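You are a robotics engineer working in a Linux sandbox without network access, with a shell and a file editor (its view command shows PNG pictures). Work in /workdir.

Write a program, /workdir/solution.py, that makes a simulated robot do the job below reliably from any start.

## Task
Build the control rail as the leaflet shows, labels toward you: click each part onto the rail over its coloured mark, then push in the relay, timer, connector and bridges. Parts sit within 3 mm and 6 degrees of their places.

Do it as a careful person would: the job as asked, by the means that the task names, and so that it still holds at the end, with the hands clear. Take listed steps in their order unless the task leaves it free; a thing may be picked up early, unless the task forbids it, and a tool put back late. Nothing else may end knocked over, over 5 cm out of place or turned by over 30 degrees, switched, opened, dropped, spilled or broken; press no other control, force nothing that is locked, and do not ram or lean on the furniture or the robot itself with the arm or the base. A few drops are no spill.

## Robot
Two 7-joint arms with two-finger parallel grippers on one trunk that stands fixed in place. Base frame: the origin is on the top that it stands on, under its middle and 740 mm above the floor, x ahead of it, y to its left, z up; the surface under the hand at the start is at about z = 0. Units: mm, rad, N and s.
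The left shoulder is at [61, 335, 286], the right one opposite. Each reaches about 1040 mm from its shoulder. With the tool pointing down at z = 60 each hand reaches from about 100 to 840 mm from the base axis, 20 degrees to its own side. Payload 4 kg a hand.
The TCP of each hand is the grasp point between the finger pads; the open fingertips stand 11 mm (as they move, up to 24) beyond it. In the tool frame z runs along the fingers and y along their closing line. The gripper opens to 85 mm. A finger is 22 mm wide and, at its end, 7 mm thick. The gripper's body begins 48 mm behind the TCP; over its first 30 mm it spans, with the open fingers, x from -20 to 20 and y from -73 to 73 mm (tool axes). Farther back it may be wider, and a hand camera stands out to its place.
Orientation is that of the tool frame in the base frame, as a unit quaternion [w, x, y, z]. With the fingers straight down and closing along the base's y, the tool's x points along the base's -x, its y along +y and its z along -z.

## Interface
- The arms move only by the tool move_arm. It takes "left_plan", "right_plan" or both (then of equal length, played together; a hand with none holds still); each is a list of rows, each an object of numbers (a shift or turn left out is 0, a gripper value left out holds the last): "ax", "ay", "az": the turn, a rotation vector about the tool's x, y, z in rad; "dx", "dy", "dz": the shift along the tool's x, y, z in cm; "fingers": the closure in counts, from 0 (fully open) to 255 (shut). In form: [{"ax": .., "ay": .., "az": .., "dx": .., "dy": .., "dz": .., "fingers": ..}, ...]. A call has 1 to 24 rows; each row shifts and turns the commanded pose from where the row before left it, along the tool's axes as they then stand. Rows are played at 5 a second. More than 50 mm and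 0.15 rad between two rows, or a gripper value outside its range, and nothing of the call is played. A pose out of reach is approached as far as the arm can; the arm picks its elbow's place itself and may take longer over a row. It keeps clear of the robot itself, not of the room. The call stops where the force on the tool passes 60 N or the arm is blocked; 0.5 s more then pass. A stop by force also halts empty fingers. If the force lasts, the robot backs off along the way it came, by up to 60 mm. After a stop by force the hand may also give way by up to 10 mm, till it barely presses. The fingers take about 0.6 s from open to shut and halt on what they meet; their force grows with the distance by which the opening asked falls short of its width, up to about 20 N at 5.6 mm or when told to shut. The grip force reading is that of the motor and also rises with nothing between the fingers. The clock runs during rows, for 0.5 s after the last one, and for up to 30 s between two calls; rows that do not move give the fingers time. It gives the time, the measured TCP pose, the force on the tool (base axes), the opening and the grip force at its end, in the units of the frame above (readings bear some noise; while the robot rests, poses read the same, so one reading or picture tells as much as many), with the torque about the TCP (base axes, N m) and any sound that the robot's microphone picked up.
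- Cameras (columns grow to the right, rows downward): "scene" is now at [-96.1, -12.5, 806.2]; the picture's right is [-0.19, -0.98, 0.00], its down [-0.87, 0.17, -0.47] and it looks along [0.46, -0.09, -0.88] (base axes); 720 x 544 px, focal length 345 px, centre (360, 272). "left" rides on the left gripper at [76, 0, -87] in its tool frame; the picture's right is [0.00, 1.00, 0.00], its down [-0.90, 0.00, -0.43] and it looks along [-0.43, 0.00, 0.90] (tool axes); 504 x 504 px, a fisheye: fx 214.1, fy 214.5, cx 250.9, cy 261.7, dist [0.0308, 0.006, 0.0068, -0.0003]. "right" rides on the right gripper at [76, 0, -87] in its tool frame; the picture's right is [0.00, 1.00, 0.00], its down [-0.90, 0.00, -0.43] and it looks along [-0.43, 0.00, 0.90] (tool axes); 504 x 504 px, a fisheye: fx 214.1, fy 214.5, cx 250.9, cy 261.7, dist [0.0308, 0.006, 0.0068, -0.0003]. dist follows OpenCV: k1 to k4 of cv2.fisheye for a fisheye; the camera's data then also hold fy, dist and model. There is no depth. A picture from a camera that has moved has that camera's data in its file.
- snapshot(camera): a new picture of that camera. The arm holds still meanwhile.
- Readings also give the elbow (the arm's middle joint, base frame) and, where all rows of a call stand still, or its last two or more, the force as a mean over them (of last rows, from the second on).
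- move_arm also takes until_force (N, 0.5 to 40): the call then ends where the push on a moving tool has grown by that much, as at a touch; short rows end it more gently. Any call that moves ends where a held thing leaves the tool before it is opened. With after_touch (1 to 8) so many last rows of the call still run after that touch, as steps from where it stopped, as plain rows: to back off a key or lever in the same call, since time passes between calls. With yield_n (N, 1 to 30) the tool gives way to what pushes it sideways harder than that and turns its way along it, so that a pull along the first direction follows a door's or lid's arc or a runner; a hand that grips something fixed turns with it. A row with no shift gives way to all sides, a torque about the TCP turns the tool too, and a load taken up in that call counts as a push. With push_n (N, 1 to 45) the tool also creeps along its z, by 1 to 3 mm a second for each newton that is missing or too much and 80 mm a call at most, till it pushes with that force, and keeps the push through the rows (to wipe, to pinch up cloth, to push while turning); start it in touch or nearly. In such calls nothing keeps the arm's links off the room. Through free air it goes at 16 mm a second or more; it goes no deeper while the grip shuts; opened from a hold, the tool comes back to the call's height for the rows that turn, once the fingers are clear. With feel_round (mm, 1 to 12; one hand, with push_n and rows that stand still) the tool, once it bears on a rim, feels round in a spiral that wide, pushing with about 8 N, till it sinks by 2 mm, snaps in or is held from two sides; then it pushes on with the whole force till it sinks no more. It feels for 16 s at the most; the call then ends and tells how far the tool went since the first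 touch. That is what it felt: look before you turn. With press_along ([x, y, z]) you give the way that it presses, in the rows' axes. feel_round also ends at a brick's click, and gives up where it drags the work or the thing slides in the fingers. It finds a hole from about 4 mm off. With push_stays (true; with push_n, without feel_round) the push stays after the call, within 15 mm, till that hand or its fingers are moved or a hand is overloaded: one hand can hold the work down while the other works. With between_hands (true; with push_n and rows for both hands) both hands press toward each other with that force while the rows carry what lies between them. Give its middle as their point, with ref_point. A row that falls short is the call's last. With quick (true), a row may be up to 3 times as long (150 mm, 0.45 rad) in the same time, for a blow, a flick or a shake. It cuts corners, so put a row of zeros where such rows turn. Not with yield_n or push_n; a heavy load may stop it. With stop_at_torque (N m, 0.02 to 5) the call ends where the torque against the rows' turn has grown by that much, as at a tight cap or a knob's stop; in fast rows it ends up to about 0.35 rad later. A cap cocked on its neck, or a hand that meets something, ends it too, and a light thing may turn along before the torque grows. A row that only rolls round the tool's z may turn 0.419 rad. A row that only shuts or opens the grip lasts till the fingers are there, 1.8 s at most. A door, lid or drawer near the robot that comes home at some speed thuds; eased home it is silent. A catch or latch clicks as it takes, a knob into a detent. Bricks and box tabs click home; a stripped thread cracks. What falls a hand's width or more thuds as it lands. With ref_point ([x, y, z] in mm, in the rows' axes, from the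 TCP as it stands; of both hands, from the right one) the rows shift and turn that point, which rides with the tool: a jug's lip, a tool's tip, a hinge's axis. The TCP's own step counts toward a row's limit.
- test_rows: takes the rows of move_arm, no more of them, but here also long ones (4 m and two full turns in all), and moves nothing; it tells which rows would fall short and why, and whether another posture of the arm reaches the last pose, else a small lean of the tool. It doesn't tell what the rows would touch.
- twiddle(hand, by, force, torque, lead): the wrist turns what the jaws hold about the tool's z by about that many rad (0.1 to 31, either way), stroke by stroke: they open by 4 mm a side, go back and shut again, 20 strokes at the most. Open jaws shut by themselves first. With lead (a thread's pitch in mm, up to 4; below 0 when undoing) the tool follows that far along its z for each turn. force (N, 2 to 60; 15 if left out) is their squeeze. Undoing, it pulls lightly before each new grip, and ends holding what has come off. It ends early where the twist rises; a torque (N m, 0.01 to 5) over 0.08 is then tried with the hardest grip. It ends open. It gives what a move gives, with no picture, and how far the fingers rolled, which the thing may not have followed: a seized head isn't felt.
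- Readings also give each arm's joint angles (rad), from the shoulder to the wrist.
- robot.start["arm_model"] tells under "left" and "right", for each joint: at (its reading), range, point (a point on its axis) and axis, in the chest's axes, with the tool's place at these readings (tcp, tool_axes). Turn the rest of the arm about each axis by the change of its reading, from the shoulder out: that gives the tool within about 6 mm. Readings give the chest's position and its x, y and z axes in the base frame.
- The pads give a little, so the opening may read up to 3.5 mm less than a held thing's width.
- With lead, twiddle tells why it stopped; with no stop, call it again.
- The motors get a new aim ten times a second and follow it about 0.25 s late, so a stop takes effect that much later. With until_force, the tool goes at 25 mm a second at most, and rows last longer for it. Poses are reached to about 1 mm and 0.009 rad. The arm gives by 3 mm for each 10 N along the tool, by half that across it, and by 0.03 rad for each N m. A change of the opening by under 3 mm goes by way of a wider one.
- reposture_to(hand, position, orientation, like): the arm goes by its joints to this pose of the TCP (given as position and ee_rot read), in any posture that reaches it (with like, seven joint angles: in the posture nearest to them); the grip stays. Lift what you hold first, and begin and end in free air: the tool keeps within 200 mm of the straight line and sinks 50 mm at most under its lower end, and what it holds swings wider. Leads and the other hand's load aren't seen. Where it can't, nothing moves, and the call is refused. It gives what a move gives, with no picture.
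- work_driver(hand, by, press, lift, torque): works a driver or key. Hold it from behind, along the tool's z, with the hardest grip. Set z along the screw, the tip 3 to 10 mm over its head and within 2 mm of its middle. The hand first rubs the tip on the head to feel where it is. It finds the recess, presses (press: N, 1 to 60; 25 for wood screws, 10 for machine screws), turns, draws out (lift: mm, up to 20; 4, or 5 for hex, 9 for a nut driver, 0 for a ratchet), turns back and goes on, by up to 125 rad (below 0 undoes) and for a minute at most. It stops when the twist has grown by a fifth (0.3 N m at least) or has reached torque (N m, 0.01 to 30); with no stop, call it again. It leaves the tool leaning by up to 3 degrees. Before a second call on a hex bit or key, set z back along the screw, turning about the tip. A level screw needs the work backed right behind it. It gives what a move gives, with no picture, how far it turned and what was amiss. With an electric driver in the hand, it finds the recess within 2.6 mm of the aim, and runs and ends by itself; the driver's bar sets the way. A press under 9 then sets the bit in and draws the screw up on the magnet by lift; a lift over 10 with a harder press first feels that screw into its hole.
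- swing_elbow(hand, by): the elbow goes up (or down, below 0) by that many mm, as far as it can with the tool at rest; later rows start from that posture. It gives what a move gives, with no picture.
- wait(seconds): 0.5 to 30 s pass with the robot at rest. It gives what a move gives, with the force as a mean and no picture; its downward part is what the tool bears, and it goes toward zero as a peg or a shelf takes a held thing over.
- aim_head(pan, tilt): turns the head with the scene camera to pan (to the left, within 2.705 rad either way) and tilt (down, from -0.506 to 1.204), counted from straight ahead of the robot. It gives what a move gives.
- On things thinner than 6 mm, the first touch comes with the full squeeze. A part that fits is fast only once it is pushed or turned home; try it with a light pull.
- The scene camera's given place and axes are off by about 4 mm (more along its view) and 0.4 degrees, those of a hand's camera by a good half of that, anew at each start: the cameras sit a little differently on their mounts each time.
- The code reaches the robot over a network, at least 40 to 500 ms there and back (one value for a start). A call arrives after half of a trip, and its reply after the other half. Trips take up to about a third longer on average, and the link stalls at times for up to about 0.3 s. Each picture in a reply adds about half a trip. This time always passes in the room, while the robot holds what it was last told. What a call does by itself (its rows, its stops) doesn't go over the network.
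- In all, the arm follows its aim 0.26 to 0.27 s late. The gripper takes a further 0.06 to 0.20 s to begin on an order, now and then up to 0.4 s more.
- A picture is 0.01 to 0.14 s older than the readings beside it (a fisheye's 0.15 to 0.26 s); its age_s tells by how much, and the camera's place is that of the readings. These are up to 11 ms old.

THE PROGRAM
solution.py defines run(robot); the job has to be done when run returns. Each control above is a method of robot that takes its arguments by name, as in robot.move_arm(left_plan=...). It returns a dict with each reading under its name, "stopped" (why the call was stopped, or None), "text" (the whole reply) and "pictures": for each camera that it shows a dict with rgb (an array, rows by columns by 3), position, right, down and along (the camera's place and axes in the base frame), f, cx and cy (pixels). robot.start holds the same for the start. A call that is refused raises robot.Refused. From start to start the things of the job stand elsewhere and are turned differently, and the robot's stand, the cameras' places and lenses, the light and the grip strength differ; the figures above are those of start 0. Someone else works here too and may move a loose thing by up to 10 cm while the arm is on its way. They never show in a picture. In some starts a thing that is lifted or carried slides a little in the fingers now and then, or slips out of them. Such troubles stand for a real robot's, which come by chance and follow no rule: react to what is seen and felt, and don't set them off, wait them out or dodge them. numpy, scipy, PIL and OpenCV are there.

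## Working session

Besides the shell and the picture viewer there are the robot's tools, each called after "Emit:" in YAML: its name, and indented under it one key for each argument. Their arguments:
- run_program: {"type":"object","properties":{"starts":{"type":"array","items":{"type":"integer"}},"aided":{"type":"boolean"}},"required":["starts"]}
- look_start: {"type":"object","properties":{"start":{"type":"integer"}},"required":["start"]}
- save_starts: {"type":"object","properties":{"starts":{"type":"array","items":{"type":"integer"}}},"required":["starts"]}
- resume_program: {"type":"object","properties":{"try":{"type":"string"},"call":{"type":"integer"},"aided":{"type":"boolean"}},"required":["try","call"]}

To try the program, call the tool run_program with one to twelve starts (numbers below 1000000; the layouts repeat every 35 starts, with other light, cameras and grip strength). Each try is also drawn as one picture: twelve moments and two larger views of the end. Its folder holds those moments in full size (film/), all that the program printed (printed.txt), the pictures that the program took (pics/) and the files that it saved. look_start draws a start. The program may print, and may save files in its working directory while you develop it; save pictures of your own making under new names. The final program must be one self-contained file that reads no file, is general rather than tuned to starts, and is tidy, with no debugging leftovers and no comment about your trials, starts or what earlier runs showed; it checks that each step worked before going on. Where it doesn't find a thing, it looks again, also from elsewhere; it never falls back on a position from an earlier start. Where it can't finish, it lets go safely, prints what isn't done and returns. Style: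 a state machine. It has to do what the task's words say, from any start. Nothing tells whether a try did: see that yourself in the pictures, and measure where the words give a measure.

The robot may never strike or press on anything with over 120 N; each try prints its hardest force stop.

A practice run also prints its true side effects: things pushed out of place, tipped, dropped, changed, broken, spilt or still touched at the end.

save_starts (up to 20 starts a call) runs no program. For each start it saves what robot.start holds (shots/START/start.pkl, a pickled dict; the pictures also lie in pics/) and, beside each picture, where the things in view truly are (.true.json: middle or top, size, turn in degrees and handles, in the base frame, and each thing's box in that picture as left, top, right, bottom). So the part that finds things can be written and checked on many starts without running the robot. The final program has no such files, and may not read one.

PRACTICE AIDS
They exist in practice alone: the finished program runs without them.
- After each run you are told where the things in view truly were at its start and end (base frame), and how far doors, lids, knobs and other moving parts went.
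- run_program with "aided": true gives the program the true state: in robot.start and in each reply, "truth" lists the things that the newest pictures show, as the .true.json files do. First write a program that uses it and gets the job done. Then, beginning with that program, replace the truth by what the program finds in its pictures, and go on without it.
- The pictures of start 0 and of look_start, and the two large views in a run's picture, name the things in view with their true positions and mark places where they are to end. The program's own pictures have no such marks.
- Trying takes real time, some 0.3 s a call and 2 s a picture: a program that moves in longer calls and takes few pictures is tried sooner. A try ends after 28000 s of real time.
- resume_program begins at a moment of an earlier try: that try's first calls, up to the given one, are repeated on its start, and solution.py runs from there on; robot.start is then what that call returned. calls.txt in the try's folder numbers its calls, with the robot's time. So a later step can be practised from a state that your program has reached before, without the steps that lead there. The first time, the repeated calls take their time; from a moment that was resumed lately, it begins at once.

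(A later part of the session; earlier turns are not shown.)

Emit:
run_program:
  starts: [3535,3536,3537,3538,3539,3540,3541,3542,3543,3544,3545,3546]

```text
start 3535: the program ran to its end; ended at 1515 s after 1028 calls; force stops 0; side effects: none; picture: runs/054_start3535/film.png
truly, at the start (base frame, mm): red bridge middle [204.0, 44.0, 5.0], turned 40.0 degrees; red bridge middle [221.0, -127.0, 5.0], turned -22.0 degrees; blue bridge middle [297.0, 101.0, 5.0], turned -19.0 degrees; power supply middle [559.0, -338.0, 28.0], turned 161.0 degrees; circuit breaker middle [210.0, -528.0, 32.0], turned -61.0 degrees; black relay socket middle [525.0, -505.0, 14.0], turned 105.0 degrees; teal timer socket middle [435.0, -514.0, 14.0], turned 66.0 degrees; grey rail terminal middle [410.0, 74.0, 23.0], turned -44.0 degrees; grey rail terminal middle [418.0, 0.0, 23.0], turned 57.0 degrees; grey rail terminal middle [58.0, 147.0, 23.0], turned 50.0 degrees; grey rail terminal middle [517.0, 315.0, 23.0], turned -43.0 degrees; blue rail terminal middle [459.0, -74.0, 23.0], turned -11.0 degrees; blue rail terminal middle [431.0, 367.0, 23.0], turned 151.0 degrees; green rail terminal middle [328.0, 405.0, 23.0], turned 170.0 degrees; green rail terminal middle [166.0, 227.0, 23.0], turned -102.0 degrees; end stop middle [549.0, 191.0, 19.0], turned 48.0 degrees
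truly, at the end (base frame, mm): red bridge middle [311.0, -85.0, 62.0], turned 90.0 degrees; red bridge middle [310.0, -109.0, 62.0], turned 90.0 degrees; blue bridge middle [310.0, -134.0, 62.0], turned 90.0 degrees; power supply middle [310.0, 12.0, 42.0], turned -90.0 degrees; circuit breaker middle [310.0, -18.0, 45.0], turned -90.0 degrees; black relay socket middle [310.0, -38.0, 28.0], turned 90.0 degrees; teal timer socket middle [310.0, -60.0, 28.0], turned 90.0 degrees; grey rail terminal middle [310.0, -78.0, 37.0], turned -90.0 degrees; grey rail terminal middle [310.0, -103.0, 37.0], turned 91.0 degrees; grey rail terminal middle [310.0, -115.0, 37.0], turned 90.0 degrees; grey rail terminal middle [310.0, -90.0, 37.0], turned -90.0 degrees; blue rail terminal middle [310.0, -140.0, 37.0], turned 90.0 degrees; blue rail terminal middle [310.0, -128.0, 37.0], turned 90.0 degrees; green rail terminal middle [310.0, -152.0, 37.0], turned 90.0 degrees; green rail terminal middle [310.0, -165.0, 37.0], turned -90.0 degrees; end stop middle [310.0, -176.0, 33.0], turned 90.0 degrees
Setback: the right arm was stopped: stopped (right hand): the held thing left the tool; the commanded pose is now the measured one.
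Setback: the relay has slid in the hand.
The control rail is built.

start 3536: the program ran to its end; ended at 1534 s after 1008 calls; force stops 0; side effects: none; picture: runs/054_start3536/film.png
truly, at the start (base frame, mm): red bridge middle [528.0, 210.0, 5.0], turned 169.0 degrees; red bridge middle [166.0, -113.0, 5.0], turned 56.0 degrees; blue bridge middle [641.0, 180.0, 5.0], turned 85.0 degrees; power supply middle [423.0, -116.0, 28.0], turned 157.0 degrees; circuit breaker middle [161.0, -243.0, 32.0], turned 4.0 degrees; black relay socket middle [205.0, -380.0, 14.0], turned -20.0 degrees; teal timer socket middle [362.0, -545.0, 14.0], turned 14.0 degrees; grey rail terminal middle [111.0, 77.0, 23.0], turned 45.0 degrees; grey rail terminal middle [199.0, 65.0, 23.0], turned 103.0 degrees; grey rail terminal middle [475.0, 189.0, 23.0], turned -139.0 degrees; grey rail terminal middle [404.0, 17.0, 23.0], turned 160.0 degrees; blue rail terminal middle [471.0, 366.0, 23.0], turned 147.0 degrees; blue rail terminal middle [409.0, 353.0, 23.0], turned 58.0 degrees; green rail terminal middle [180.0, 140.0, 23.0], turned 12.0 degrees; green rail terminal middle [89.0, 142.0, 23.0], turned 170.0 degrees; end stop middle [152.0, 280.0, 19.0], turned 31.0 degrees
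truly, at the end (base frame, mm): red bridge middle [310.0, -85.0, 62.0], turned 90.0 degrees; red bridge middle [310.0, -109.0, 62.0], turned 92.0 degrees; blue bridge middle [310.0, -134.0, 62.0], turned 90.0 degrees; power supply middle [310.0, 12.0, 42.0], turned -90.0 degrees; circuit breaker middle [310.0, -18.0, 45.0], turned -91.0 degrees; black relay socket middle [310.0, -38.0, 28.0], turned 90.0 degrees; teal timer socket middle [310.0, -60.0, 28.0], turned 90.0 degrees; grey rail terminal middle [310.0, -115.0, 37.0], turned -90.0 degrees; grey rail terminal middle [310.0, -78.0, 37.0], turned 90.0 degrees; grey rail terminal middle [310.0, -103.0, 37.0], turned -90.0 degrees; grey rail terminal middle [310.0, -90.0, 37.0], turned 90.0 degrees; blue rail terminal middle [310.0, -128.0, 37.0], turned 90.0 degrees; blue rail terminal middle [310.0, -140.0, 37.0], turned -90.0 degrees; green rail terminal middle [310.0, -152.0, 37.0], turned -90.0 degrees; green rail terminal middle [310.0, -165.0, 37.0], turned 89.0 degrees; end stop middle [310.0, -176.0, 33.0], turned 90.0 degrees
Setback: the right arm was stopped: stopped (right hand): the held thing left the tool; the commanded pose is now the measured one.
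Setback: the left arm was stopped: stopped (left hand): the held thing left the tool; the commanded pose is now the measured one.
Setback: the relay has slipped from the grip.
The control rail is built.

start 3537: the program ran to its end; ended at 2317 s after 1467 calls; force stops 0; side effects: none; picture: runs/054_start3537/film.png
truly, at the start (base frame, mm): red bridge middle [292.0, 308.0, 16.0], turned -180.0 degrees; red bridge middle [120.0, -64.0, 5.0], turned 151.0 degrees; blue bridge middle [328.0, 65.0, 5.0], turned 25.0 degrees; power supply middle [345.0, -71.0, 28.0], turned 136.0 degrees; circuit breaker middle [232.0, -461.0, 32.0], turned -75.0 degrees; black relay socket middle [26.0, -105.0, 14.0], turned -64.0 degrees; teal timer socket middle [435.0, -239.0, 14.0], turned 84.0 degrees; grey rail terminal middle [407.0, 324.0, 23.0], turned 107.0 degrees; grey rail terminal middle [38.0, 212.0, 23.0], turned 56.0 degrees; grey rail terminal middle [63.0, 436.0, 23.0], turned -5.0 degrees; grey rail terminal middle [405.0, 422.0, 23.0], turned -179.0 degrees; blue rail terminal middle [97.0, 133.0, 23.0], turned 106.0 degrees; blue rail terminal middle [338.0, 132.0, 23.0], turned 129.0 degrees; green rail terminal middle [148.0, 479.0, 23.0], turned -84.0 degrees; green rail terminal middle [-62.0, 152.0, 23.0], turned 165.0 degrees; end stop middle [254.0, 484.0, 19.0], turned -17.0 degrees
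truly, at the end (base frame, mm): red bridge middle [210.0, 16.0, 62.0], turned -90.0 degrees; red bridge middle [211.0, -9.0, 62.0], turned 90.0 degrees; blue bridge middle [210.0, -34.0, 62.0], turned 90.0 degrees; power supply middle [210.0, 112.0, 42.0], turned -90.0 degrees; circuit breaker middle [210.0, 82.0, 45.0], turned -90.0 degrees; black relay socket middle [210.0, 62.0, 28.0], turned 90.0 degrees; teal timer socket middle [210.0, 40.0, 28.0], turned 90.0 degrees; grey rail terminal middle [210.0, 22.0, 37.0], turned 90.0 degrees; grey rail terminal middle [210.0, -3.0, 37.0], turned 90.0 degrees; grey rail terminal middle [210.0, -15.0, 37.0], turned -90.0 degrees; grey rail terminal middle [210.0, 10.0, 37.0], turned 90.0 degrees; blue rail terminal middle [210.0, -40.0, 37.0], turned 90.0 degrees; blue rail terminal middle [210.0, -27.0, 37.0], turned 90.0 degrees; green rail terminal middle [211.0, -65.0, 37.0], turned -90.0 degrees; green rail terminal middle [210.0, -52.0, 37.0], turned 90.0 degrees; end stop middle [211.0, -76.0, 33.0], turned -90.0 degrees
Setback: the power supply is not where it was.
Setback: the right arm was stopped: stopped (right hand): the held thing left the tool; the commanded pose is now the measured one.
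Setback: the right arm was stopped: stopped (right hand): the held thing left the tool; the commanded pose is now the measured one.
Setback: the left arm was stopped: stopped (left hand): the held thing left the tool; the commanded pose is now the measured one.
Setback: the black socket has slipped from the grip.
Setback: the end stop has slid in the hand.
Setback: the right hand was stopped on its way up: stopped in row 1 (right hand): the held thing left the tool; the commanded pose is now the measured one.
Setback: the left arm was stopped: stopped (left hand): the held thing left the tool; the commanded pose is now the measured one.
Setback: the red bridge has slid in the hand.
Setback: the red bridge has slid in the hand.
The control rail is built.

start 3538: the program ran to its end; ended at 1499 s after 947 calls; force stops 0; side effects: none; picture: runs/054_start3538/film.png
truly, at the start (base frame, mm): red bridge middle [242.0, 394.0, 5.0], turned -15.0 degrees; red bridge middle [87.0, 254.0, 5.0], turned -1.0 degrees; blue bridge middle [268.0, 103.0, 5.0], turned 173.0 degrees; power supply middle [569.0, -335.0, 28.0], turned -16.0 degrees; circuit breaker middle [428.0, -183.0, 32.0], turned 128.0 degrees; black relay socket middle [432.0, -98.0, 14.0], turned -113.0 degrees; teal timer socket middle [410.0, -543.0, 14.0], turned -98.0 degrees; grey rail terminal middle [465.0, 343.0, 23.0], turned 102.0 degrees; grey rail terminal middle [382.0, 425.0, 23.0], turned -84.0 degrees; grey rail terminal middle [408.0, 182.0, 27.0], turned -90.0 degrees; grey rail terminal middle [568.0, 212.0, 23.0], turned 9.0 degrees; blue rail terminal middle [484.0, 240.0, 23.0], turned 86.0 degrees; blue rail terminal middle [439.0, 52.0, 23.0], turned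 -137.0 degrees; green rail terminal middle [88.0, 35.0, 23.0], turned -147.0 degrees; green rail terminal middle [188.0, 49.0, 23.0], turned -166.0 degrees; end stop middle [185.0, 124.0, 19.0], turned -35.0 degrees
truly, at the end (base frame, mm): red bridge middle [310.0, -84.0, 62.0], turned 90.0 degrees; red bridge middle [310.0, -109.0, 62.0], turned -90.0 degrees; blue bridge middle [311.0, -133.0, 62.0], turned 90.0 degrees; power supply middle [310.0, 12.0, 42.0], turned -90.0 degrees; circuit breaker middle [310.0, -18.0, 45.0], turned -91.0 degrees; black relay socket middle [310.0, -38.0, 29.0], turned -90.0 degrees; teal timer socket middle [310.0, -60.0, 28.0], turned -90.0 degrees; grey rail terminal middle [310.0, -90.0, 37.0], turned -90.0 degrees; grey rail terminal middle [310.0, -103.0, 37.0], turned -90.0 degrees; grey rail terminal middle [310.0, -78.0, 37.0], turned -90.0 degrees; grey rail terminal middle [310.0, -115.0, 37.0], turned 90.0 degrees; blue rail terminal middle [310.0, -128.0, 37.0], turned 90.0 degrees; blue rail terminal middle [310.0, -140.0, 37.0], turned -90.0 degrees; green rail terminal middle [310.0, -165.0, 37.0], turned 90.0 degrees; green rail terminal middle [310.0, -152.0, 37.0], turned -90.0 degrees; end stop middle [310.0, -176.0, 33.0], turned -90.0 degrees
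Setback: the grey terminal has slid in the hand.
Setback: the blue bridge has slid in the hand.
The control rail is built.

start 3539: the program ran to its end; ended at 1665 s after 1090 calls; force stops 0; side effects: none; picture: runs/054_start3539/film.png
truly, at the start (base frame, mm): red bridge middle [462.0, 282.0, 5.0], turned -65.0 degrees; red bridge middle [566.0, 491.0, 5.0], turned 89.0 degrees; blue bridge middle [71.0, 462.0, 5.0], turned -75.0 degrees; power supply middle [235.0, -316.0, 28.0], turned -32.0 degrees; circuit breaker middle [445.0, -340.0, 32.0], turned 62.0 degrees; black relay socket middle [190.0, -203.0, 14.0], turned -177.0 degrees; teal timer socket middle [190.0, 43.0, 14.0], turned -166.0 degrees; grey rail terminal middle [182.0, 370.0, 23.0], turned -84.0 degrees; grey rail terminal middle [47.0, 245.0, 23.0], turned 91.0 degrees; grey rail terminal middle [606.0, 374.0, 23.0], turned -159.0 degrees; grey rail terminal middle [176.0, 268.0, 23.0], turned -69.0 degrees; blue rail terminal middle [521.0, 359.0, 23.0], turned -31.0 degrees; blue rail terminal middle [429.0, 597.0, 23.0], turned -114.0 degrees; green rail terminal middle [187.0, 166.0, 23.0], turned 172.0 degrees; green rail terminal middle [455.0, 220.0, 23.0], turned 109.0 degrees; end stop middle [206.0, 568.0, 19.0], turned 150.0 degrees
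truly, at the end (base frame, mm): red bridge middle [310.0, 117.0, 62.0], turned 90.0 degrees; red bridge middle [310.0, 92.0, 62.0], turned -90.0 degrees; blue bridge middle [310.0, 67.0, 62.0], turned 90.0 degrees; power supply middle [310.0, 212.0, 42.0], turned -90.0 degrees; circuit breaker middle [310.0, 183.0, 45.0], turned -90.0 degrees; black relay socket middle [310.0, 163.0, 28.0], turned -90.0 degrees; teal timer socket middle [310.0, 140.0, 28.0], turned -90.0 degrees; grey rail terminal middle [310.0, 85.0, 37.0], turned 89.0 degrees; grey rail terminal middle [310.0, 98.0, 37.0], turned -90.0 degrees; grey rail terminal middle [310.0, 110.0, 37.0], turned -90.0 degrees; grey rail terminal middle [310.0, 122.0, 37.0], turned -90.0 degrees; blue rail terminal middle [310.0, 73.0, 37.0], turned -90.0 degrees; blue rail terminal middle [310.0, 60.0, 37.0], turned -90.0 degrees; green rail terminal middle [310.0, 48.0, 37.0], turned 90.0 degrees; green rail terminal middle [310.0, 36.0, 37.0], turned 90.0 degrees; end stop middle [310.0, 24.0, 33.0], turned 90.0 degrees
Setback: the left arm was stopped: stopped (left hand): the held thing left the tool; the commanded pose is now the measured one.
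Setback: the green terminal has slid in the hand.
Setback: the end stop has slid in the hand.
The control rail is built.

start 3540: the program ran to its end; ended at 1516 s after 928 calls; force stops 0; side effects: none; picture: runs/054_start3540/film.png
truly, at the start (base frame, mm): red bridge middle [317.0, 238.0, 5.0], turned -176.0 degrees; red bridge middle [409.0, 83.0, 16.0], turned 0.0 degrees; blue bridge middle [278.0, 265.0, 5.0], turned 144.0 degrees; power supply middle [526.0, -570.0, 28.0], turned -143.0 degrees; circuit breaker middle [369.0, -626.0, 32.0], turned 10.0 degrees; black relay socket middle [149.0, -291.0, 14.0], turned 51.0 degrees; teal timer socket middle [291.0, -606.0, 14.0], turned 86.0 degrees; grey rail terminal middle [137.0, 227.0, 23.0], turned -100.0 degrees; grey rail terminal middle [141.0, -104.0, 23.0], turned 79.0 degrees; grey rail terminal middle [403.0, 296.0, 23.0], turned 10.0 degrees; grey rail terminal middle [128.0, 10.0, 23.0], turned 67.0 degrees; blue rail terminal middle [99.0, 142.0, 23.0], turned 67.0 degrees; blue rail terminal middle [542.0, 126.0, 23.0], turned 152.0 degrees; green rail terminal middle [456.0, -24.0, 23.0], turned -36.0 degrees; green rail terminal middle [160.0, 78.0, 23.0], turned 32.0 degrees; end stop middle [408.0, 46.0, 23.0], turned -90.0 degrees
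truly, at the end (base frame, mm): red bridge middle [311.0, -184.0, 62.0], turned 90.0 degrees; red bridge middle [310.0, -209.0, 62.0], turned 90.0 degrees; blue bridge middle [310.0, -234.0, 62.0], turned 90.0 degrees; power supply middle [310.0, -88.0, 42.0], turned -90.0 degrees; circuit breaker middle [310.0, -118.0, 45.0], turned -90.0 degrees; black relay socket middle [310.0, -138.0, 28.0], turned 90.0 degrees; teal timer socket middle [311.0, -160.0, 28.0], turned 90.0 degrees; grey rail terminal middle [310.0, -203.0, 37.0], turned -90.0 degrees; grey rail terminal middle [310.0, -178.0, 37.0], turned 90.0 degrees; grey rail terminal middle [310.0, -190.0, 37.0], turned -90.0 degrees; grey rail terminal middle [310.0, -215.0, 37.0], turned 90.0 degrees; blue rail terminal middle [310.0, -240.0, 37.0], turned -90.0 degrees; blue rail terminal middle [310.0, -228.0, 37.0], turned 90.0 degrees; green rail terminal middle [310.0, -252.0, 37.0], turned -90.0 degrees; green rail terminal middle [310.0, -265.0, 37.0], turned 90.0 degrees; end stop middle [310.0, -276.0, 33.0], turned -90.0 degrees
The control rail is built.

start 3541: the program ran to its end; ended at 1544 s after 1031 calls; force stops 0; side effects: none; picture: runs/054_start3541/film.png
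truly, at the start (base frame, mm): red bridge middle [446.0, -31.0, 5.0], turned -166.0 degrees; red bridge middle [515.0, 216.0, 5.0], turned 62.0 degrees; blue bridge middle [105.0, 86.0, 5.0], turned 169.0 degrees; power supply middle [539.0, -523.0, 28.0], turned -175.0 degrees; circuit breaker middle [391.0, -607.0, 32.0], turned 74.0 degrees; black relay socket middle [159.0, -410.0, 14.0], turned 5.0 degrees; teal timer socket middle [428.0, -236.0, 14.0], turned -15.0 degrees; grey rail terminal middle [139.0, -136.0, 23.0], turned 87.0 degrees; grey rail terminal middle [249.0, 274.0, 23.0], turned -68.0 degrees; grey rail terminal middle [174.0, 32.0, 23.0], turned -165.0 degrees; grey rail terminal middle [398.0, 258.0, 23.0], turned -38.0 degrees; blue rail terminal middle [429.0, -126.0, 23.0], turned -111.0 degrees; blue rail terminal middle [217.0, 191.0, 23.0], turned 29.0 degrees; green rail terminal middle [556.0, 133.0, 23.0], turned -40.0 degrees; green rail terminal middle [200.0, -141.0, 23.0], turned 153.0 degrees; end stop middle [412.0, -78.0, 19.0], turned 96.0 degrees
truly, at the end (base frame, mm): red bridge middle [310.0, -184.0, 62.0], turned 90.0 degrees; red bridge middle [310.0, -208.0, 62.0], turned 90.0 degrees; blue bridge middle [310.0, -234.0, 62.0], turned 90.0 degrees; power supply middle [310.0, -88.0, 42.0], turned -90.0 degrees; circuit breaker middle [310.0, -118.0, 45.0], turned -90.0 degrees; black relay socket middle [310.0, -138.0, 28.0], turned -90.0 degrees; teal timer socket middle [310.0, -160.0, 28.0], turned 90.0 degrees; grey rail terminal middle [310.0, -190.0, 37.0], turned -89.0 degrees; grey rail terminal middle [310.0, -215.0, 37.0], turned -90.0 degrees; grey rail terminal middle [310.0, -203.0, 37.0],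 turned -90.0 degrees; grey rail terminal middle [310.0, -178.0, 37.0], turned -90.0 degrees; blue rail terminal middle [310.0, -227.0, 37.0], turned -90.0 degrees; blue rail terminal middle [310.0, -240.0, 37.0], turned -90.0 degrees; green rail terminal middle [310.0, -265.0, 37.0], turned -90.0 degrees; green rail terminal middle [310.0, -252.0, 37.0], turned -90.0 degrees; end stop middle [310.0, -276.0, 33.0], turned 90.0 degrees
Setback: the right arm was stopped: stopped (right hand): the held thing left the tool; the commanded pose is now the measured one.
Setback: the grey terminal has slid in the hand.
Setback: the left arm was stopped: stopped (left hand): the held thing left the tool; the commanded pose is now the measured one.
Setback: the relay has slid in the hand.
Setback: the red bridge has slid in the hand.
The control rail is built.

start 3542: the program ran to its end; ended at 1743 s after 1087 calls; force stops 0; side effects: none; picture: runs/054_start3542/film.png
truly, at the start (base frame, mm): red bridge middle [508.0, 206.0, 5.0], turned -131.0 degrees; red bridge middle [183.0, 152.0, 5.0], turned -70.0 degrees; blue bridge middle [294.0, 256.0, 5.0], turned 6.0 degrees; power supply middle [153.0, -394.0, 28.0], turned -97.0 degrees; circuit breaker middle [321.0, -614.0, 32.0], turned 171.0 degrees; black relay socket middle [203.0, -296.0, 14.0], turned -9.0 degrees; teal timer socket middle [426.0, -177.0, 14.0], turned 49.0 degrees; grey rail terminal middle [571.0, 122.0, 23.0], turned 1.0 degrees; grey rail terminal middle [167.0, -82.0, 23.0], turned -167.0 degrees; grey rail terminal middle [126.0, -40.0, 23.0], turned 163.0 degrees; grey rail terminal middle [222.0, 126.0, 23.0], turned -170.0 degrees; blue rail terminal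 middle [80.0, 57.0, 23.0], turned -124.0 degrees; blue rail terminal middle [168.0, 256.0, 23.0], turned 147.0 degrees; green rail terminal middle [516.0, 59.0, 23.0], turned -89.0 degrees; green rail terminal middle [495.0, 96.0, 23.0], turned 96.0 degrees; end stop middle [277.0, 298.0, 19.0], turned -129.0 degrees
truly, at the end (base frame, mm): red bridge middle [310.0, -185.0, 62.0], turned 90.0 degrees; red bridge middle [311.0, -209.0, 62.0], turned -91.0 degrees; blue bridge middle [310.0, -234.0, 62.0], turned 90.0 degrees; power supply middle [310.0, -88.0, 42.0], turned -90.0 degrees; circuit breaker middle [310.0, -118.0, 45.0], turned -90.0 degrees; black relay socket middle [310.0, -139.0, 28.0], turned -90.0 degrees; teal timer socket middle [310.0, -161.0, 28.0], turned 90.0 degrees; grey rail terminal middle [310.0, -178.0, 37.0], turned -90.0 degrees; grey rail terminal middle [310.0, -190.0, 37.0], turned -90.0 degrees; grey rail terminal middle [310.0, -203.0, 37.0], turned 90.0 degrees; grey rail terminal middle [310.0, -215.0, 37.0], turned -90.0 degrees; blue rail terminal middle [310.0, -240.0, 37.0], turned 90.0 degrees; blue rail terminal middle [310.0, -228.0, 37.0], turned 90.0 degrees; green rail terminal middle [310.0, -265.0, 37.0], turned -91.0 degrees; green rail terminal middle [310.0, -252.0, 37.0], turned 90.0 degrees; end stop middle [310.0, -276.0, 33.0], turned 90.0 degrees
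Setback: the breaker has slid in the hand.
Setback: the left arm was stopped: stopped (left hand): the held thing left the tool; the commanded pose is now the measured one.
Setback: the right arm was stopped: stopped (right hand): the held thing left the tool; the commanded pose is now the measured one.
Setback: the grey terminal is not where it was.
Setback: the grey terminal is not where it was.
Setback: the grey terminal is not where it was.
Setback: the board has moved.
The control rail is built.

start 3543: the program ran to its end; ended at 1308 s after 895 calls; force stops 0; side effects: none; picture: runs/054_start3543/film.png
truly, at the start (base frame, mm): red bridge middle [177.0, 49.0, 5.0], turned -85.0 degrees; red bridge middle [477.0, 70.0, 5.0], turned 169.0 degrees; blue bridge middle [339.0, 281.0, 5.0], turned 106.0 degrees; power supply middle [415.0, -305.0, 28.0], turned -175.0 degrees; circuit breaker middle [369.0, -607.0, 32.0], turned 166.0 degrees; black relay socket middle [454.0, -594.0, 14.0], turned -81.0 degrees; teal timer socket middle [390.0, -488.0, 18.0], turned -91.0 degrees; grey rail terminal middle [206.0, 294.0, 23.0], turned 160.0 degrees; grey rail terminal middle [119.0, 75.0, 23.0], turned 77.0 degrees; grey rail terminal middle [442.0, 291.0, 23.0], turned -87.0 degrees; grey rail terminal middle [543.0, 126.0, 23.0], turned 105.0 degrees; blue rail terminal middle [412.0, -135.0, 23.0], turned 161.0 degrees; blue rail terminal middle [114.0, 207.0, 23.0], turned 103.0 degrees; green rail terminal middle [127.0, -75.0, 23.0], turned 2.0 degrees; green rail terminal middle [453.0, -32.0, 23.0], turned -69.0 degrees; end stop middle [256.0, 272.0, 19.0], turned -50.0 degrees
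truly, at the end (base frame, mm): red bridge middle [309.0, -184.0, 62.0], turned 90.0 degrees; red bridge middle [309.0, -209.0, 62.0], turned 90.0 degrees; blue bridge middle [309.0, -234.0, 62.0], turned 90.0 degrees; power supply middle [310.0, -88.0, 42.0], turned -90.0 degrees; circuit breaker middle [310.0, -118.0, 45.0], turned -90.0 degrees; black relay socket middle [310.0, -138.0, 28.0], turned -90.0 degrees; teal timer socket middle [309.0, -160.0, 28.0], turned -90.0 degrees; grey rail terminal middle [310.0, -203.0, 37.0], turned 90.0 degrees; grey rail terminal middle [310.0, -190.0, 37.0], turned 89.0 degrees; grey rail terminal middle [310.0, -178.0, 37.0], turned -90.0 degrees; grey rail terminal middle [310.0, -215.0, 37.0], turned -90.0 degrees; blue rail terminal middle [310.0, -227.0, 37.0], turned 89.0 degrees; blue rail terminal middle [310.0, -240.0, 37.0], turned 90.0 degrees; green rail terminal middle [310.0, -265.0, 37.0], turned 90.0 degrees; green rail terminal middle [310.0, -252.0, 37.0], turned -90.0 degrees; end stop middle [310.0, -276.0, 33.0], turned -90.0 degrees
The control rail is built.

start 3544: the program ran to its end; ended at 1909 s after 1023 calls; force stops 0; side effects: none; picture: runs/054_start3544/film.png
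truly, at the start (base frame, mm): red bridge middle [512.0, 370.0, 5.0], turned 76.0 degrees; red bridge middle [410.0, -23.0, 5.0], turned -99.0 degrees; blue bridge middle [116.0, 38.0, 5.0], turned 35.0 degrees; power supply middle [533.0, -382.0, 28.0], turned 112.0 degrees; circuit breaker middle [167.0, -219.0, 32.0], turned 160.0 degrees; black relay socket middle [346.0, -556.0, 14.0], turned 141.0 degrees; teal timer socket middle [424.0, -186.0, 14.0], turned -127.0 degrees; grey rail terminal middle [516.0, 217.0, 23.0], turned -171.0 degrees; grey rail terminal middle [528.0, 311.0, 23.0], turned -25.0 degrees; grey rail terminal middle [435.0, -86.0, 23.0], turned -70.0 degrees; grey rail terminal middle [114.0, 111.0, 23.0], turned 160.0 degrees; blue rail terminal middle [423.0, 38.0, 23.0], turned -133.0 degrees; blue rail terminal middle [205.0, 367.0, 23.0], turned 120.0 degrees; green rail terminal middle [228.0, 112.0, 23.0], turned -97.0 degrees; green rail terminal middle [284.0, 372.0, 23.0], turned -147.0 degrees; end stop middle [87.0, 196.0, 19.0], turned -24.0 degrees
truly, at the end (base frame, mm): red bridge middle [310.0, -109.0, 62.0], turned -90.0 degrees; red bridge middle [310.0, -84.0, 62.0], turned 90.0 degrees; blue bridge middle [310.0, -133.0, 62.0], turned 90.0 degrees; power supply middle [310.0, 12.0, 42.0], turned -90.0 degrees; circuit breaker middle [310.0, -18.0, 45.0], turned -90.0 degrees; black relay socket middle [310.0, -38.0, 28.0], turned -90.0 degrees; teal timer socket middle [310.0, -60.0, 28.0], turned -90.0 degrees; grey rail terminal middle [310.0, -103.0, 37.0], turned -90.0 degrees; grey rail terminal middle [310.0, -78.0, 37.0], turned -90.0 degrees; grey rail terminal middle [310.0, -90.0, 37.0], turned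 -90.0 degrees; grey rail terminal middle [310.0, -115.0, 37.0], turned 90.0 degrees; blue rail terminal middle [310.0, -127.0, 37.0], turned -90.0 degrees; blue rail terminal middle [310.0, -140.0, 37.0], turned -90.0 degrees; green rail terminal middle [310.0, -152.0, 37.0], turned 90.0 degrees; green rail terminal middle [310.0, -165.0, 37.0], turned -90.0 degrees; end stop middle [310.0, -176.0, 33.0], turned -90.0 degrees
Setback: the breaker has slid in the hand.
Setback: the breaker has slid in the hand.
Setback: the fingers closed to 0 mm on the black socket.
Setback: the grey terminal is not where it was.
The control rail is built.

start 3545: the program ran to its end; ended at 1545 s after 1004 calls; force stops 0; side effects: none; picture: runs/054_start3545/film.png
truly, at the start (base frame, mm): red bridge middle [193.0, 169.0, 5.0], turned -39.0 degrees; red bridge middle [311.0, 253.0, 16.0], turned -180.0 degrees; blue bridge middle [99.0, 222.0, 5.0], turned -110.0 degrees; power supply middle [402.0, -281.0, 32.0], turned -92.0 degrees; circuit breaker middle [150.0, -261.0, 32.0], turned 157.0 degrees; black relay socket middle [490.0, -369.0, 11.0], turned -177.0 degrees; teal timer socket middle [345.0, -556.0, 14.0], turned 6.0 degrees; grey rail terminal middle [439.0, -38.0, 23.0], turned -175.0 degrees; grey rail terminal middle [368.0, 376.0, 23.0], turned -118.0 degrees; grey rail terminal middle [79.0, 123.0, 23.0], turned 4.0 degrees; grey rail terminal middle [141.0, 43.0, 23.0], turned -118.0 degrees; blue rail terminal middle [209.0, 357.0, 23.0], turned -67.0 degrees; blue rail terminal middle [583.0, 225.0, 23.0], turned 31.0 degrees; green rail terminal middle [225.0, -30.0, 23.0], turned -3.0 degrees; green rail terminal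 middle [281.0, 356.0, 23.0], turned -59.0 degrees; end stop middle [501.0, 270.0, 19.0], turned -36.0 degrees
truly, at the end (base frame, mm): red bridge middle [310.0, -84.0, 62.0], turned 90.0 degrees; red bridge middle [310.0, -109.0, 62.0], turned 90.0 degrees; blue bridge middle [310.0, -134.0, 62.0], turned -90.0 degrees; power supply middle [310.0, 11.0, 42.0], turned -90.0 degrees; circuit breaker middle [310.0, -18.0, 45.0], turned -90.0 degrees; black relay socket middle [310.0, -38.0, 28.0], turned -90.0 degrees; teal timer socket middle [310.0, -60.0, 28.0], turned 90.0 degrees; grey rail terminal middle [310.0, -103.0, 37.0], turned 89.0 degrees; grey rail terminal middle [310.0, -115.0, 37.0], turned 90.0 degrees; grey rail terminal middle [310.0, -78.0, 37.0], turned -90.0 degrees; grey rail terminal middle [310.0, -91.0, 37.0], turned -91.0 degrees; blue rail terminal middle [310.0, -140.0, 37.0], turned -90.0 degrees; blue rail terminal middle [310.0, -128.0, 37.0], turned -90.0 degrees; green rail terminal middle [310.0, -153.0, 37.0], turned -91.0 degrees; green rail terminal middle [310.0, -165.0, 37.0], turned 90.0 degrees; end stop middle [310.0, -176.0, 33.0], turned -90.0 degrees
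Setback: the right arm was stopped: stopped (right hand): the held thing left the tool; the commanded pose is now the measured one.
Setback: the green terminal has slid in the hand.
The control rail is built.

start 3546: the program ran to its end; ended at 1596 s after 1035 calls; force stops 0; side effects: none; picture: runs/054_start3546/film.png
truly, at the start (base frame, mm): red bridge middle [525.0, 257.0, 5.0], turned 136.0 degrees; red bridge middle [443.0, 229.0, 5.0], turned -123.0 degrees; blue bridge middle [459.0, 40.0, 5.0], turned 176.0 degrees; power supply middle [571.0, -447.0, 28.0], turned 15.0 degrees; circuit breaker middle [487.0, -565.0, 32.0], turned -22.0 degrees; black relay socket middle [343.0, -642.0, 14.0], turned 27.0 degrees; teal timer socket middle [145.0, -402.0, 14.0], turned 136.0 degrees; grey rail terminal middle [515.0, 160.0, 23.0], turned -143.0 degrees; grey rail terminal middle [96.0, -41.0, 23.0], turned -37.0 degrees; grey rail terminal middle [176.0, 252.0, 23.0], turned -148.0 degrees; grey rail terminal middle [166.0, -15.0, 23.0], turned 167.0 degrees; blue rail terminal middle [240.0, 247.0, 23.0], turned 120.0 degrees; blue rail terminal middle [512.0, 86.0, 23.0], turned 172.0 degrees; green rail terminal middle [211.0, -135.0, 23.0], turned -173.0 degrees; green rail terminal middle [373.0, 259.0, 23.0], turned 78.0 degrees; end stop middle [70.0, 151.0, 19.0], turned 83.0 degrees
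truly, at the end (base frame, mm): red bridge middle [311.0, -185.0, 62.0], turned 91.0 degrees; red bridge middle [310.0, -209.0, 62.0], turned 90.0 degrees; blue bridge middle [310.0, -234.0, 62.0], turned -90.0 degrees; power supply middle [310.0, -88.0, 42.0], turned -90.0 degrees; circuit breaker middle [310.0, -118.0, 45.0], turned -90.0 degrees; black relay socket middle [310.0, -138.0, 28.0], turned -90.0 degrees; teal timer socket middle [310.0, -160.0, 28.0], turned 90.0 degrees; grey rail terminal middle [310.0, -178.0, 37.0], turned -90.0 degrees; grey rail terminal middle [310.0, -203.0, 37.0], turned 91.0 degrees; grey rail terminal middle [310.0, -215.0, 37.0], turned 90.0 degrees; grey rail terminal middle [310.0, -190.0, 37.0], turned -90.0 degrees; blue rail terminal middle [310.0, -240.0, 37.0], turned 90.0 degrees; blue rail terminal middle [310.0, -227.0, 37.0], turned -90.0 degrees; green rail terminal middle [310.0, -252.0, 37.0], turned -90.0 degrees; green rail terminal middle [310.0, -265.0, 37.0], turned 90.0 degrees; end stop middle [310.0, -276.0, 33.0], turned -90.0 degrees
Setback: the left arm was stopped: stopped (left hand): the held thing left the tool; the commanded pose is now the measured one.
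Setback: the green terminal has slid in the hand.
Setback: the green terminal has slid in the hand.
The control rail is built.
```

```bash
cd /workdir && python dev/endsheet.py 054 && python dev/plugs.py 054_
```

```text
3535 6 relay 0.3mm dz+0.1  0.7deg s0.66 n6 | timer 1.4mm dz+1.2  1.3deg s0.66 n5 | conne 1.3mm dz+1.0  2.0deg s0.55 n3 | red b 1.3mm dz-0.6  2.5deg s0.61 n3
3536 6 relay 0.7mm dz+0.4  1.9deg s0.65 n6 | timer 0.8mm dz+0.6  3.0deg s0.68 n5 | conne 0.8mm dz+0.5  3.2deg s0.63 n4 | red b 0.8mm dz+0.6  1.9deg s0.73 n3
3537 6 relay 1.0mm dz+0.7  1.7deg s0.68 n6 | timer 0.8mm dz+0.6  0.7deg s0.66 n4 | conne 2.2mm dz+2.0  1.8deg s0.60 n3 | red b 1.6mm dz+1.3  1.9deg s0.60 n3
3538 6 relay 1.6mm dz+1.6  3.4deg s0.64 n6 | timer 0.6mm dz+0.1  1.1deg s0.67 n5 | conne 1.2mm dz+1.0  2.4deg s0.55 n4 | red b 1.2mm dz+0.6  1.7deg s0.56 n3
3539 6 relay 1.1mm dz+1.0  1.6deg s0.69 n6 | timer 1.4mm dz+1.2  1.7deg s0.69 n5 | conne 1.4mm dz+1.2  1.3deg s0.63 n4 | red b 1.3mm dz-0.2  3.2deg s0.69 n3
3540 6 relay 0.6mm dz+0.5  0.4deg s0.76 n6 | timer 1.2mm dz+0.9  0.7deg s0.69 n5 | conne 1.7mm dz+1.7  1.2deg s0.64 n4 | red b 0.8mm dz+0.8  0.9deg s0.74 n3
3541 6 relay 1.3mm dz+1.3  1.3deg s0.68 n6 | timer 0.7mm dz+0.4  2.2deg s0.66 n5 | conne 3.1mm dz+2.6  3.5deg s0.62 n4 | red b 0.2mm dz-0.0  2.7deg s0.66 n3
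3542 6 relay 0.3mm dz+0.3  3.2deg s0.72 n6 | timer 1.4mm dz+0.9  3.9deg s0.67 n5 | conne 1.2mm dz+1.1  2.4deg s0.58 n4 | red b 1.5mm dz+0.2  3.4deg s0.47 n3
3543 6 relay 2.0mm dz+0.1  3.8deg s0.65 n6 | timer 1.7mm dz-0.1  2.9deg s0.67 n5 | conne 1.5mm dz+0.0  3.6deg s0.56 n3 | red b 1.1mm dz-1.0  5.4deg s0.52 n3
3544 6 relay 0.3mm dz+0.2  0.9deg s0.66 n6 | timer 1.3mm dz+0.5  1.4deg s0.64 n5 | conne 1.1mm dz+0.8  1.5deg s0.56 n4 | red b 0.7mm dz+0.1  1.5deg s0.54 n3
3545 6 relay 0.9mm dz+0.6  0.6deg s0.60 n6 | timer 2.0mm dz+1.9  2.6deg s0.61 n5 | conne 1.1mm dz+1.1  2.8deg s0.51 n4 | red b 0.6mm dz+0.4  2.6deg s0.52 n3
3546 6 relay 0.8mm dz+0.7  1.0deg s0.64 n6 | timer 1.4mm dz+1.3  2.2deg s0.61 n5 | conne 0.4mm dz+0.2  1.1deg s0.52 n4 | red b 1.5mm dz+0.4  3.1deg s0.56 n3
median [[0.8406450694839653, 1.4777088762265753], [1.339082198013763, 1.950154283315269], [1.250786369234317, 2.1878484999974255], [1.147579836727863, 2.578379364442532]]
worst [[2.0, 3.8], [2.0, 3.9], [3.1, 3.6], [1.6, 5.4]]
```

View /workdir/v/end.png

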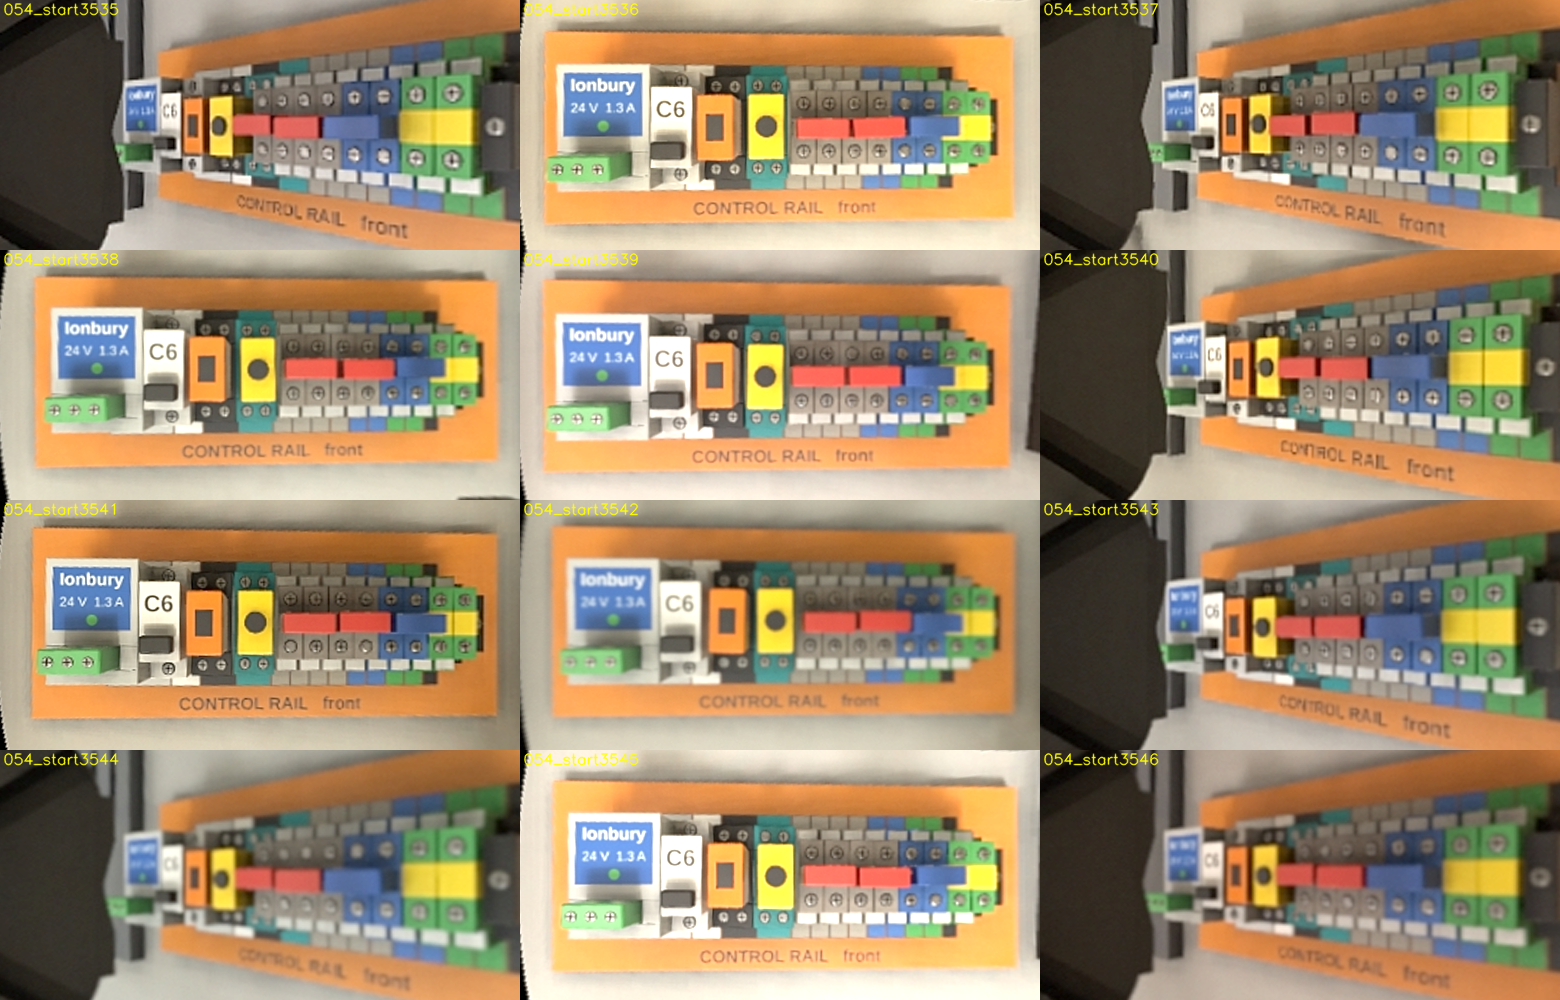

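```bash
cd /workdir && cat dev/probe_plugs.py dev/probe_state.py; tail -3 runs/054_start3541/calls.txt; ls runs/044_start3523 runs/054_start3541
```

```text
import numpy as np
from scipy.spatial.transform import Rotation
def run(robot):
    seen, counts = {}, []
    def note(reply):
        counts.append(len(reply.get('truth') or []))
        for t in reply.get('truth') or []:
            if any(k in t['name'] for k in ('orange', 'yellow', 'connector', 'socket', 'supply')):
                seen[t['name']] = (t.get('centre'), t.get('yaw'), t.get('tilt'))
        return reply
    r = robot.start
    hand = min(('left', 'right'), key=lambda h: abs(r[h + '_position'][0] - 310) + abs(r[h + '_position'][1] + 230))
    other = 'left' if hand == 'right' else 'right'
    print(hand, r['left_position'], r['right_position'])
    robot.aim_head(pan=0., tilt=-.5)
    note(robot.snapshot(camera='scene'))
    robot.move_arm(**{other + '_plan': [dict(ay=-.14)] * 7})
    note(robot.snapshot(camera=other))
    R = Rotation.from_quat(np.roll(r[hand + '_ee_rot'], -1)).as_matrix()
    for k in range(12):
        d = R.T @ np.array([0, 3.5, 0])
        robot.move_arm(**{hand + '_plan': [dict(dx=d[0] / 2, dy=d[1] / 2, dz=d[2] / 2)] * 2})
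        note(robot.snapshot(camera=hand))
        if len(seen) == 6:
            break
    print(counts)
    for k, v in seen.items():
        print(k, v)
import numpy as np
from scipy.spatial.transform import Rotation
def show(tag, r):
    print(tag, {k: (np.round(v, 2).tolist() if not isinstance(v, (str, type(None))) else v) for k, v in r.items()
                if k in ('time', 'stopped', 'right_position', 'right_ee_rot', 'right_force', 'right_finger_gap', 'right_grip_force')})
    for t in r.get('truth') or []:
        if 'teal' in str(t): print('   ', t)
def run(robot):
    r = robot.start
    show('start', r)
    show('pic', robot.snapshot(camera='right'))
    R = Rotation.from_quat(np.roll(r['right_ee_rot'], -1)).as_matrix()
    d = R.T @ np.array([0, 0, .7])
    for n in (3, 5):
        r = robot.move_arm(right_plan=[dict(dx=d[0], dy=d[1], dz=d[2])] * n)
        show('up', r)
        show('pic', robot.snapshot(camera='right'))
1029 1542.1 s move_arm
1030 1542.3 s snapshot
1031 1543.5 s move_arm
runs/044_start3523:
calls.txt
film.png
printed.txt
solution.py

runs/054_start3541:
calls.txt
film
film.png
pics
printed.txt
solution.py
```

```bash
cd /workdir && cp dev/probe_plugs.py solution.py
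```

```text
(no output)
```

Emit:
resume_program:
  try: "054_start3541"
  call: 1031
  aided: true

```text
start 3541: the program ran to its end; ended at 1559 s after 20 calls; force stops 0; side effects: none; picture: runs/055_start3541/film.png
truly, at the start (base frame, mm): red bridge middle [446.0, -31.0, 5.0], turned -166.0 degrees; red bridge middle [515.0, 216.0, 5.0], turned 62.0 degrees; blue bridge middle [105.0, 86.0, 5.0], turned 169.0 degrees; power supply middle [539.0, -523.0, 28.0], turned -175.0 degrees; circuit breaker middle [391.0, -607.0, 32.0], turned 74.0 degrees; black relay socket middle [159.0, -410.0, 14.0], turned 5.0 degrees; teal timer socket middle [428.0, -236.0, 14.0], turned -15.0 degrees; grey rail terminal middle [139.0, -136.0, 23.0], turned 87.0 degrees; grey rail terminal middle [249.0, 274.0, 23.0], turned -68.0 degrees; grey rail terminal middle [174.0, 32.0, 23.0], turned -165.0 degrees; grey rail terminal middle [398.0, 258.0, 23.0], turned -38.0 degrees; blue rail terminal middle [429.0, -126.0, 23.0], turned -111.0 degrees; blue rail terminal middle [217.0, 191.0, 23.0], turned 29.0 degrees; green rail terminal middle [556.0, 133.0, 23.0], turned -40.0 degrees; green rail terminal middle [200.0, -141.0, 23.0], turned 153.0 degrees; end stop middle [412.0, -78.0, 19.0], turned 96.0 degrees
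truly, at the end (base frame, mm): red bridge middle [310.0, -184.0, 62.0], turned 90.0 degrees; red bridge middle [310.0, -208.0, 62.0], turned 90.0 degrees; power supply middle [310.0, -88.0, 42.0], turned -90.0 degrees; circuit breaker middle [310.0, -118.0, 45.0], turned -90.0 degrees; teal timer socket middle [310.0, -160.0, 28.0], turned 90.0 degrees; grey rail terminal middle [310.0, -190.0, 37.0], turned -89.0 degrees; grey rail terminal middle [310.0, -215.0, 37.0], turned -90.0 degrees; grey rail terminal middle [310.0, -203.0, 37.0], turned -90.0 degrees; grey rail terminal middle [310.0, -178.0, 37.0], turned -90.0 degrees; blue rail terminal middle [310.0, -227.0, 37.0], turned -90.0 degrees; blue rail terminal middle [310.0, -240.0, 37.0], turned -90.0 degrees; orange relay middle [309.0, -137.0, 53.0], turned 90.0 degrees; yellow timer middle [310.0, -160.0, 52.0], turned 90.0 degrees; green connector middle [294.0, -88.0, 75.0], turned 90.0 degrees; terminal rack middle [340.0, 118.0, 8.0], turned -90.0 degrees; rail panel middle [310.0, -172.0, 26.0], turned -90.0 degrees
left [310.4, -233.0, 174.1] [311.3, -589.0, 290.5]
[16, 16, 16, 16, 16, 16, 16, 16, 16, 16]
power supply ([310.0, -88.0, 42.0], -90.0, 0)
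black relay socket ([310.0, -138.0, 28.0], -90.0, 2)
teal timer socket ([310.0, -160.0, 28.0], 90.0, 0)
yellow timer ([310.0, -160.0, 52.0], 90.0, 0)
orange relay ([309.0, -137.0, 53.0], 90.0, 0)
green connector ([294.0, -88.0, 75.0], 90.0, 0)
```

```bash
cd /workdir && cp final_v3.py solution.py && cmp solution.py runs/054_start3541/solution.py && echo restored
```

```text
restored
```

```bash
cd /workdir && python -c "
import cv2;print(cv2.imread('runs/044_start3523/film.png').shape)"; for r in runs/044_* runs/054_*; do cmp -s $r/solution.py solution.py || echo DIFF $r; echo "$(basename $r) drops $(grep -c -E 'left the tool|slipped from the grip' $r/printed.txt) slid $(grep -c 'slid in' $r/printed.txt) miss $(grep -c -E 'fingers closed|missed' $r/printed.txt) touch $(grep -c -E 'did not get to|in the way|does not go in' $r/printed.txt) | $(tail -1 $r/printed.txt)"; done; cat runs/044_*/printed.txt runs/054_*/printed.txt | sed -E 's/\[.*\]//; s/[0-9]+/N/g' | sort | uniq -c | sort -rn | cut -c1-190
```

```text
(1000, 1280, 3)
044_start3523 drops 4 slid 3 miss 0 touch 0 | The control rail is built.
044_start3524 drops 0 slid 1 miss 0 touch 0 | The control rail is built.
044_start3525 drops 0 slid 0 miss 0 touch 0 | The control rail is built.
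044_start3526 drops 0 slid 0 miss 0 touch 0 | The control rail is built.
044_start3527 drops 0 slid 0 miss 0 touch 0 | The control rail is built.
044_start3528 drops 1 slid 1 miss 0 touch 0 | The control rail is built.
044_start3529 drops 0 slid 0 miss 0 touch 0 | The control rail is built.
044_start3530 drops 0 slid 4 miss 0 touch 0 | The control rail is built.
044_start3531 drops 0 slid 0 miss 0 touch 0 | The control rail is built.
044_start3532 drops 4 slid 2 miss 1 touch 0 | Not done: not fitted: red bridge, blue bridge.
044_start3533 drops 1 slid 2 miss 0 touch 0 | The control rail is built.
044_start3534 drops 5 slid 2 miss 0 touch 0 | The control rail is built.
054_start3535 drops 1 slid 1 miss 0 touch 0 | The control rail is built.
054_start3536 drops 3 slid 0 miss 0 touch 0 | The control rail is built.
054_start3537 drops 6 slid 3 miss 0 touch 0 | The control rail is built.
054_start3538 drops 0 slid 2 miss 0 touch 0 | The control rail is built.
054_start3539 drops 1 slid 2 miss 0 touch 0 | The control rail is built.
054_start3540 drops 0 slid 0 miss 0 touch 0 | The control rail is built.
054_start3541 drops 2 slid 3 miss 0 touch 0 | The control rail is built.
054_start3542 drops 2 slid 1 miss 0 touch 0 | The control rail is built.
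054_start3543 drops 0 slid 0 miss 0 touch 0 | The control rail is built.
054_start3544 drops 0 slid 2 miss 1 touch 0 | The control rail is built.
054_start3545 drops 1 slid 1 miss 0 touch 0 | The control rail is built.
054_start3546 drops 1 slid 2 miss 0 touch 0 | The control rail is built.
     23 The control rail is built.
     18 Setback: there is no way to pick up the red bridge.
     13 Setback: the right arm was stopped: stopped (right hand): the held thing left the tool; the commanded pose is now the measured one.
     11 Setback: the left arm was stopped: stopped (left hand): the held thing left the tool; the commanded pose is now the measured one.
      8 Setback: the green terminal has slid in the hand.
      5 Setback: the grey terminal has slid in the hand.
      4 Setback: the red bridge has slid in the hand.
      4 Setback: the grey terminal is not where it was.
      4 Setback: the breaker has slid in the hand.
      3 Setback: the right hand was stopped on its way up: stopped in row N (right hand): the held thing left the tool; the commanded pose is now the measured one.
      3 Setback: the right arm finds no way to .
      3 Setback: the relay has slipped from the grip.
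      3 Setback: the relay has slid in the hand.
      3 Setback: the left arm finds no way to .
      3 Setback: the blue terminal has slid in the hand.
      2 Setback: the end stop has slid in the hand.
      1 Setback: the relay is not where it was.
      1 Setback: the red bridge is not where it was.
      1 Setback: the power supply is not where it was.
      1 Setback: the power supply has slid in the hand.
      1 Setback: the left hand was stopped on its way up: stopped in row N (left hand): the held thing left the tool; the commanded pose is now the measured one.
      1 Setback: the fingers closed to N mm on the red bridge.
      1 Setback: the fingers closed to N mm on the black socket.
      1 Setback: the board has moved.
      1 Setback: the blue bridge has slid in the hand.
      1 Setback: the black socket has slipped from the grip.
      1 Setback: the black socket has slid in the hand.
      1 Not done: not fitted: red bridge, blue bridge.
```

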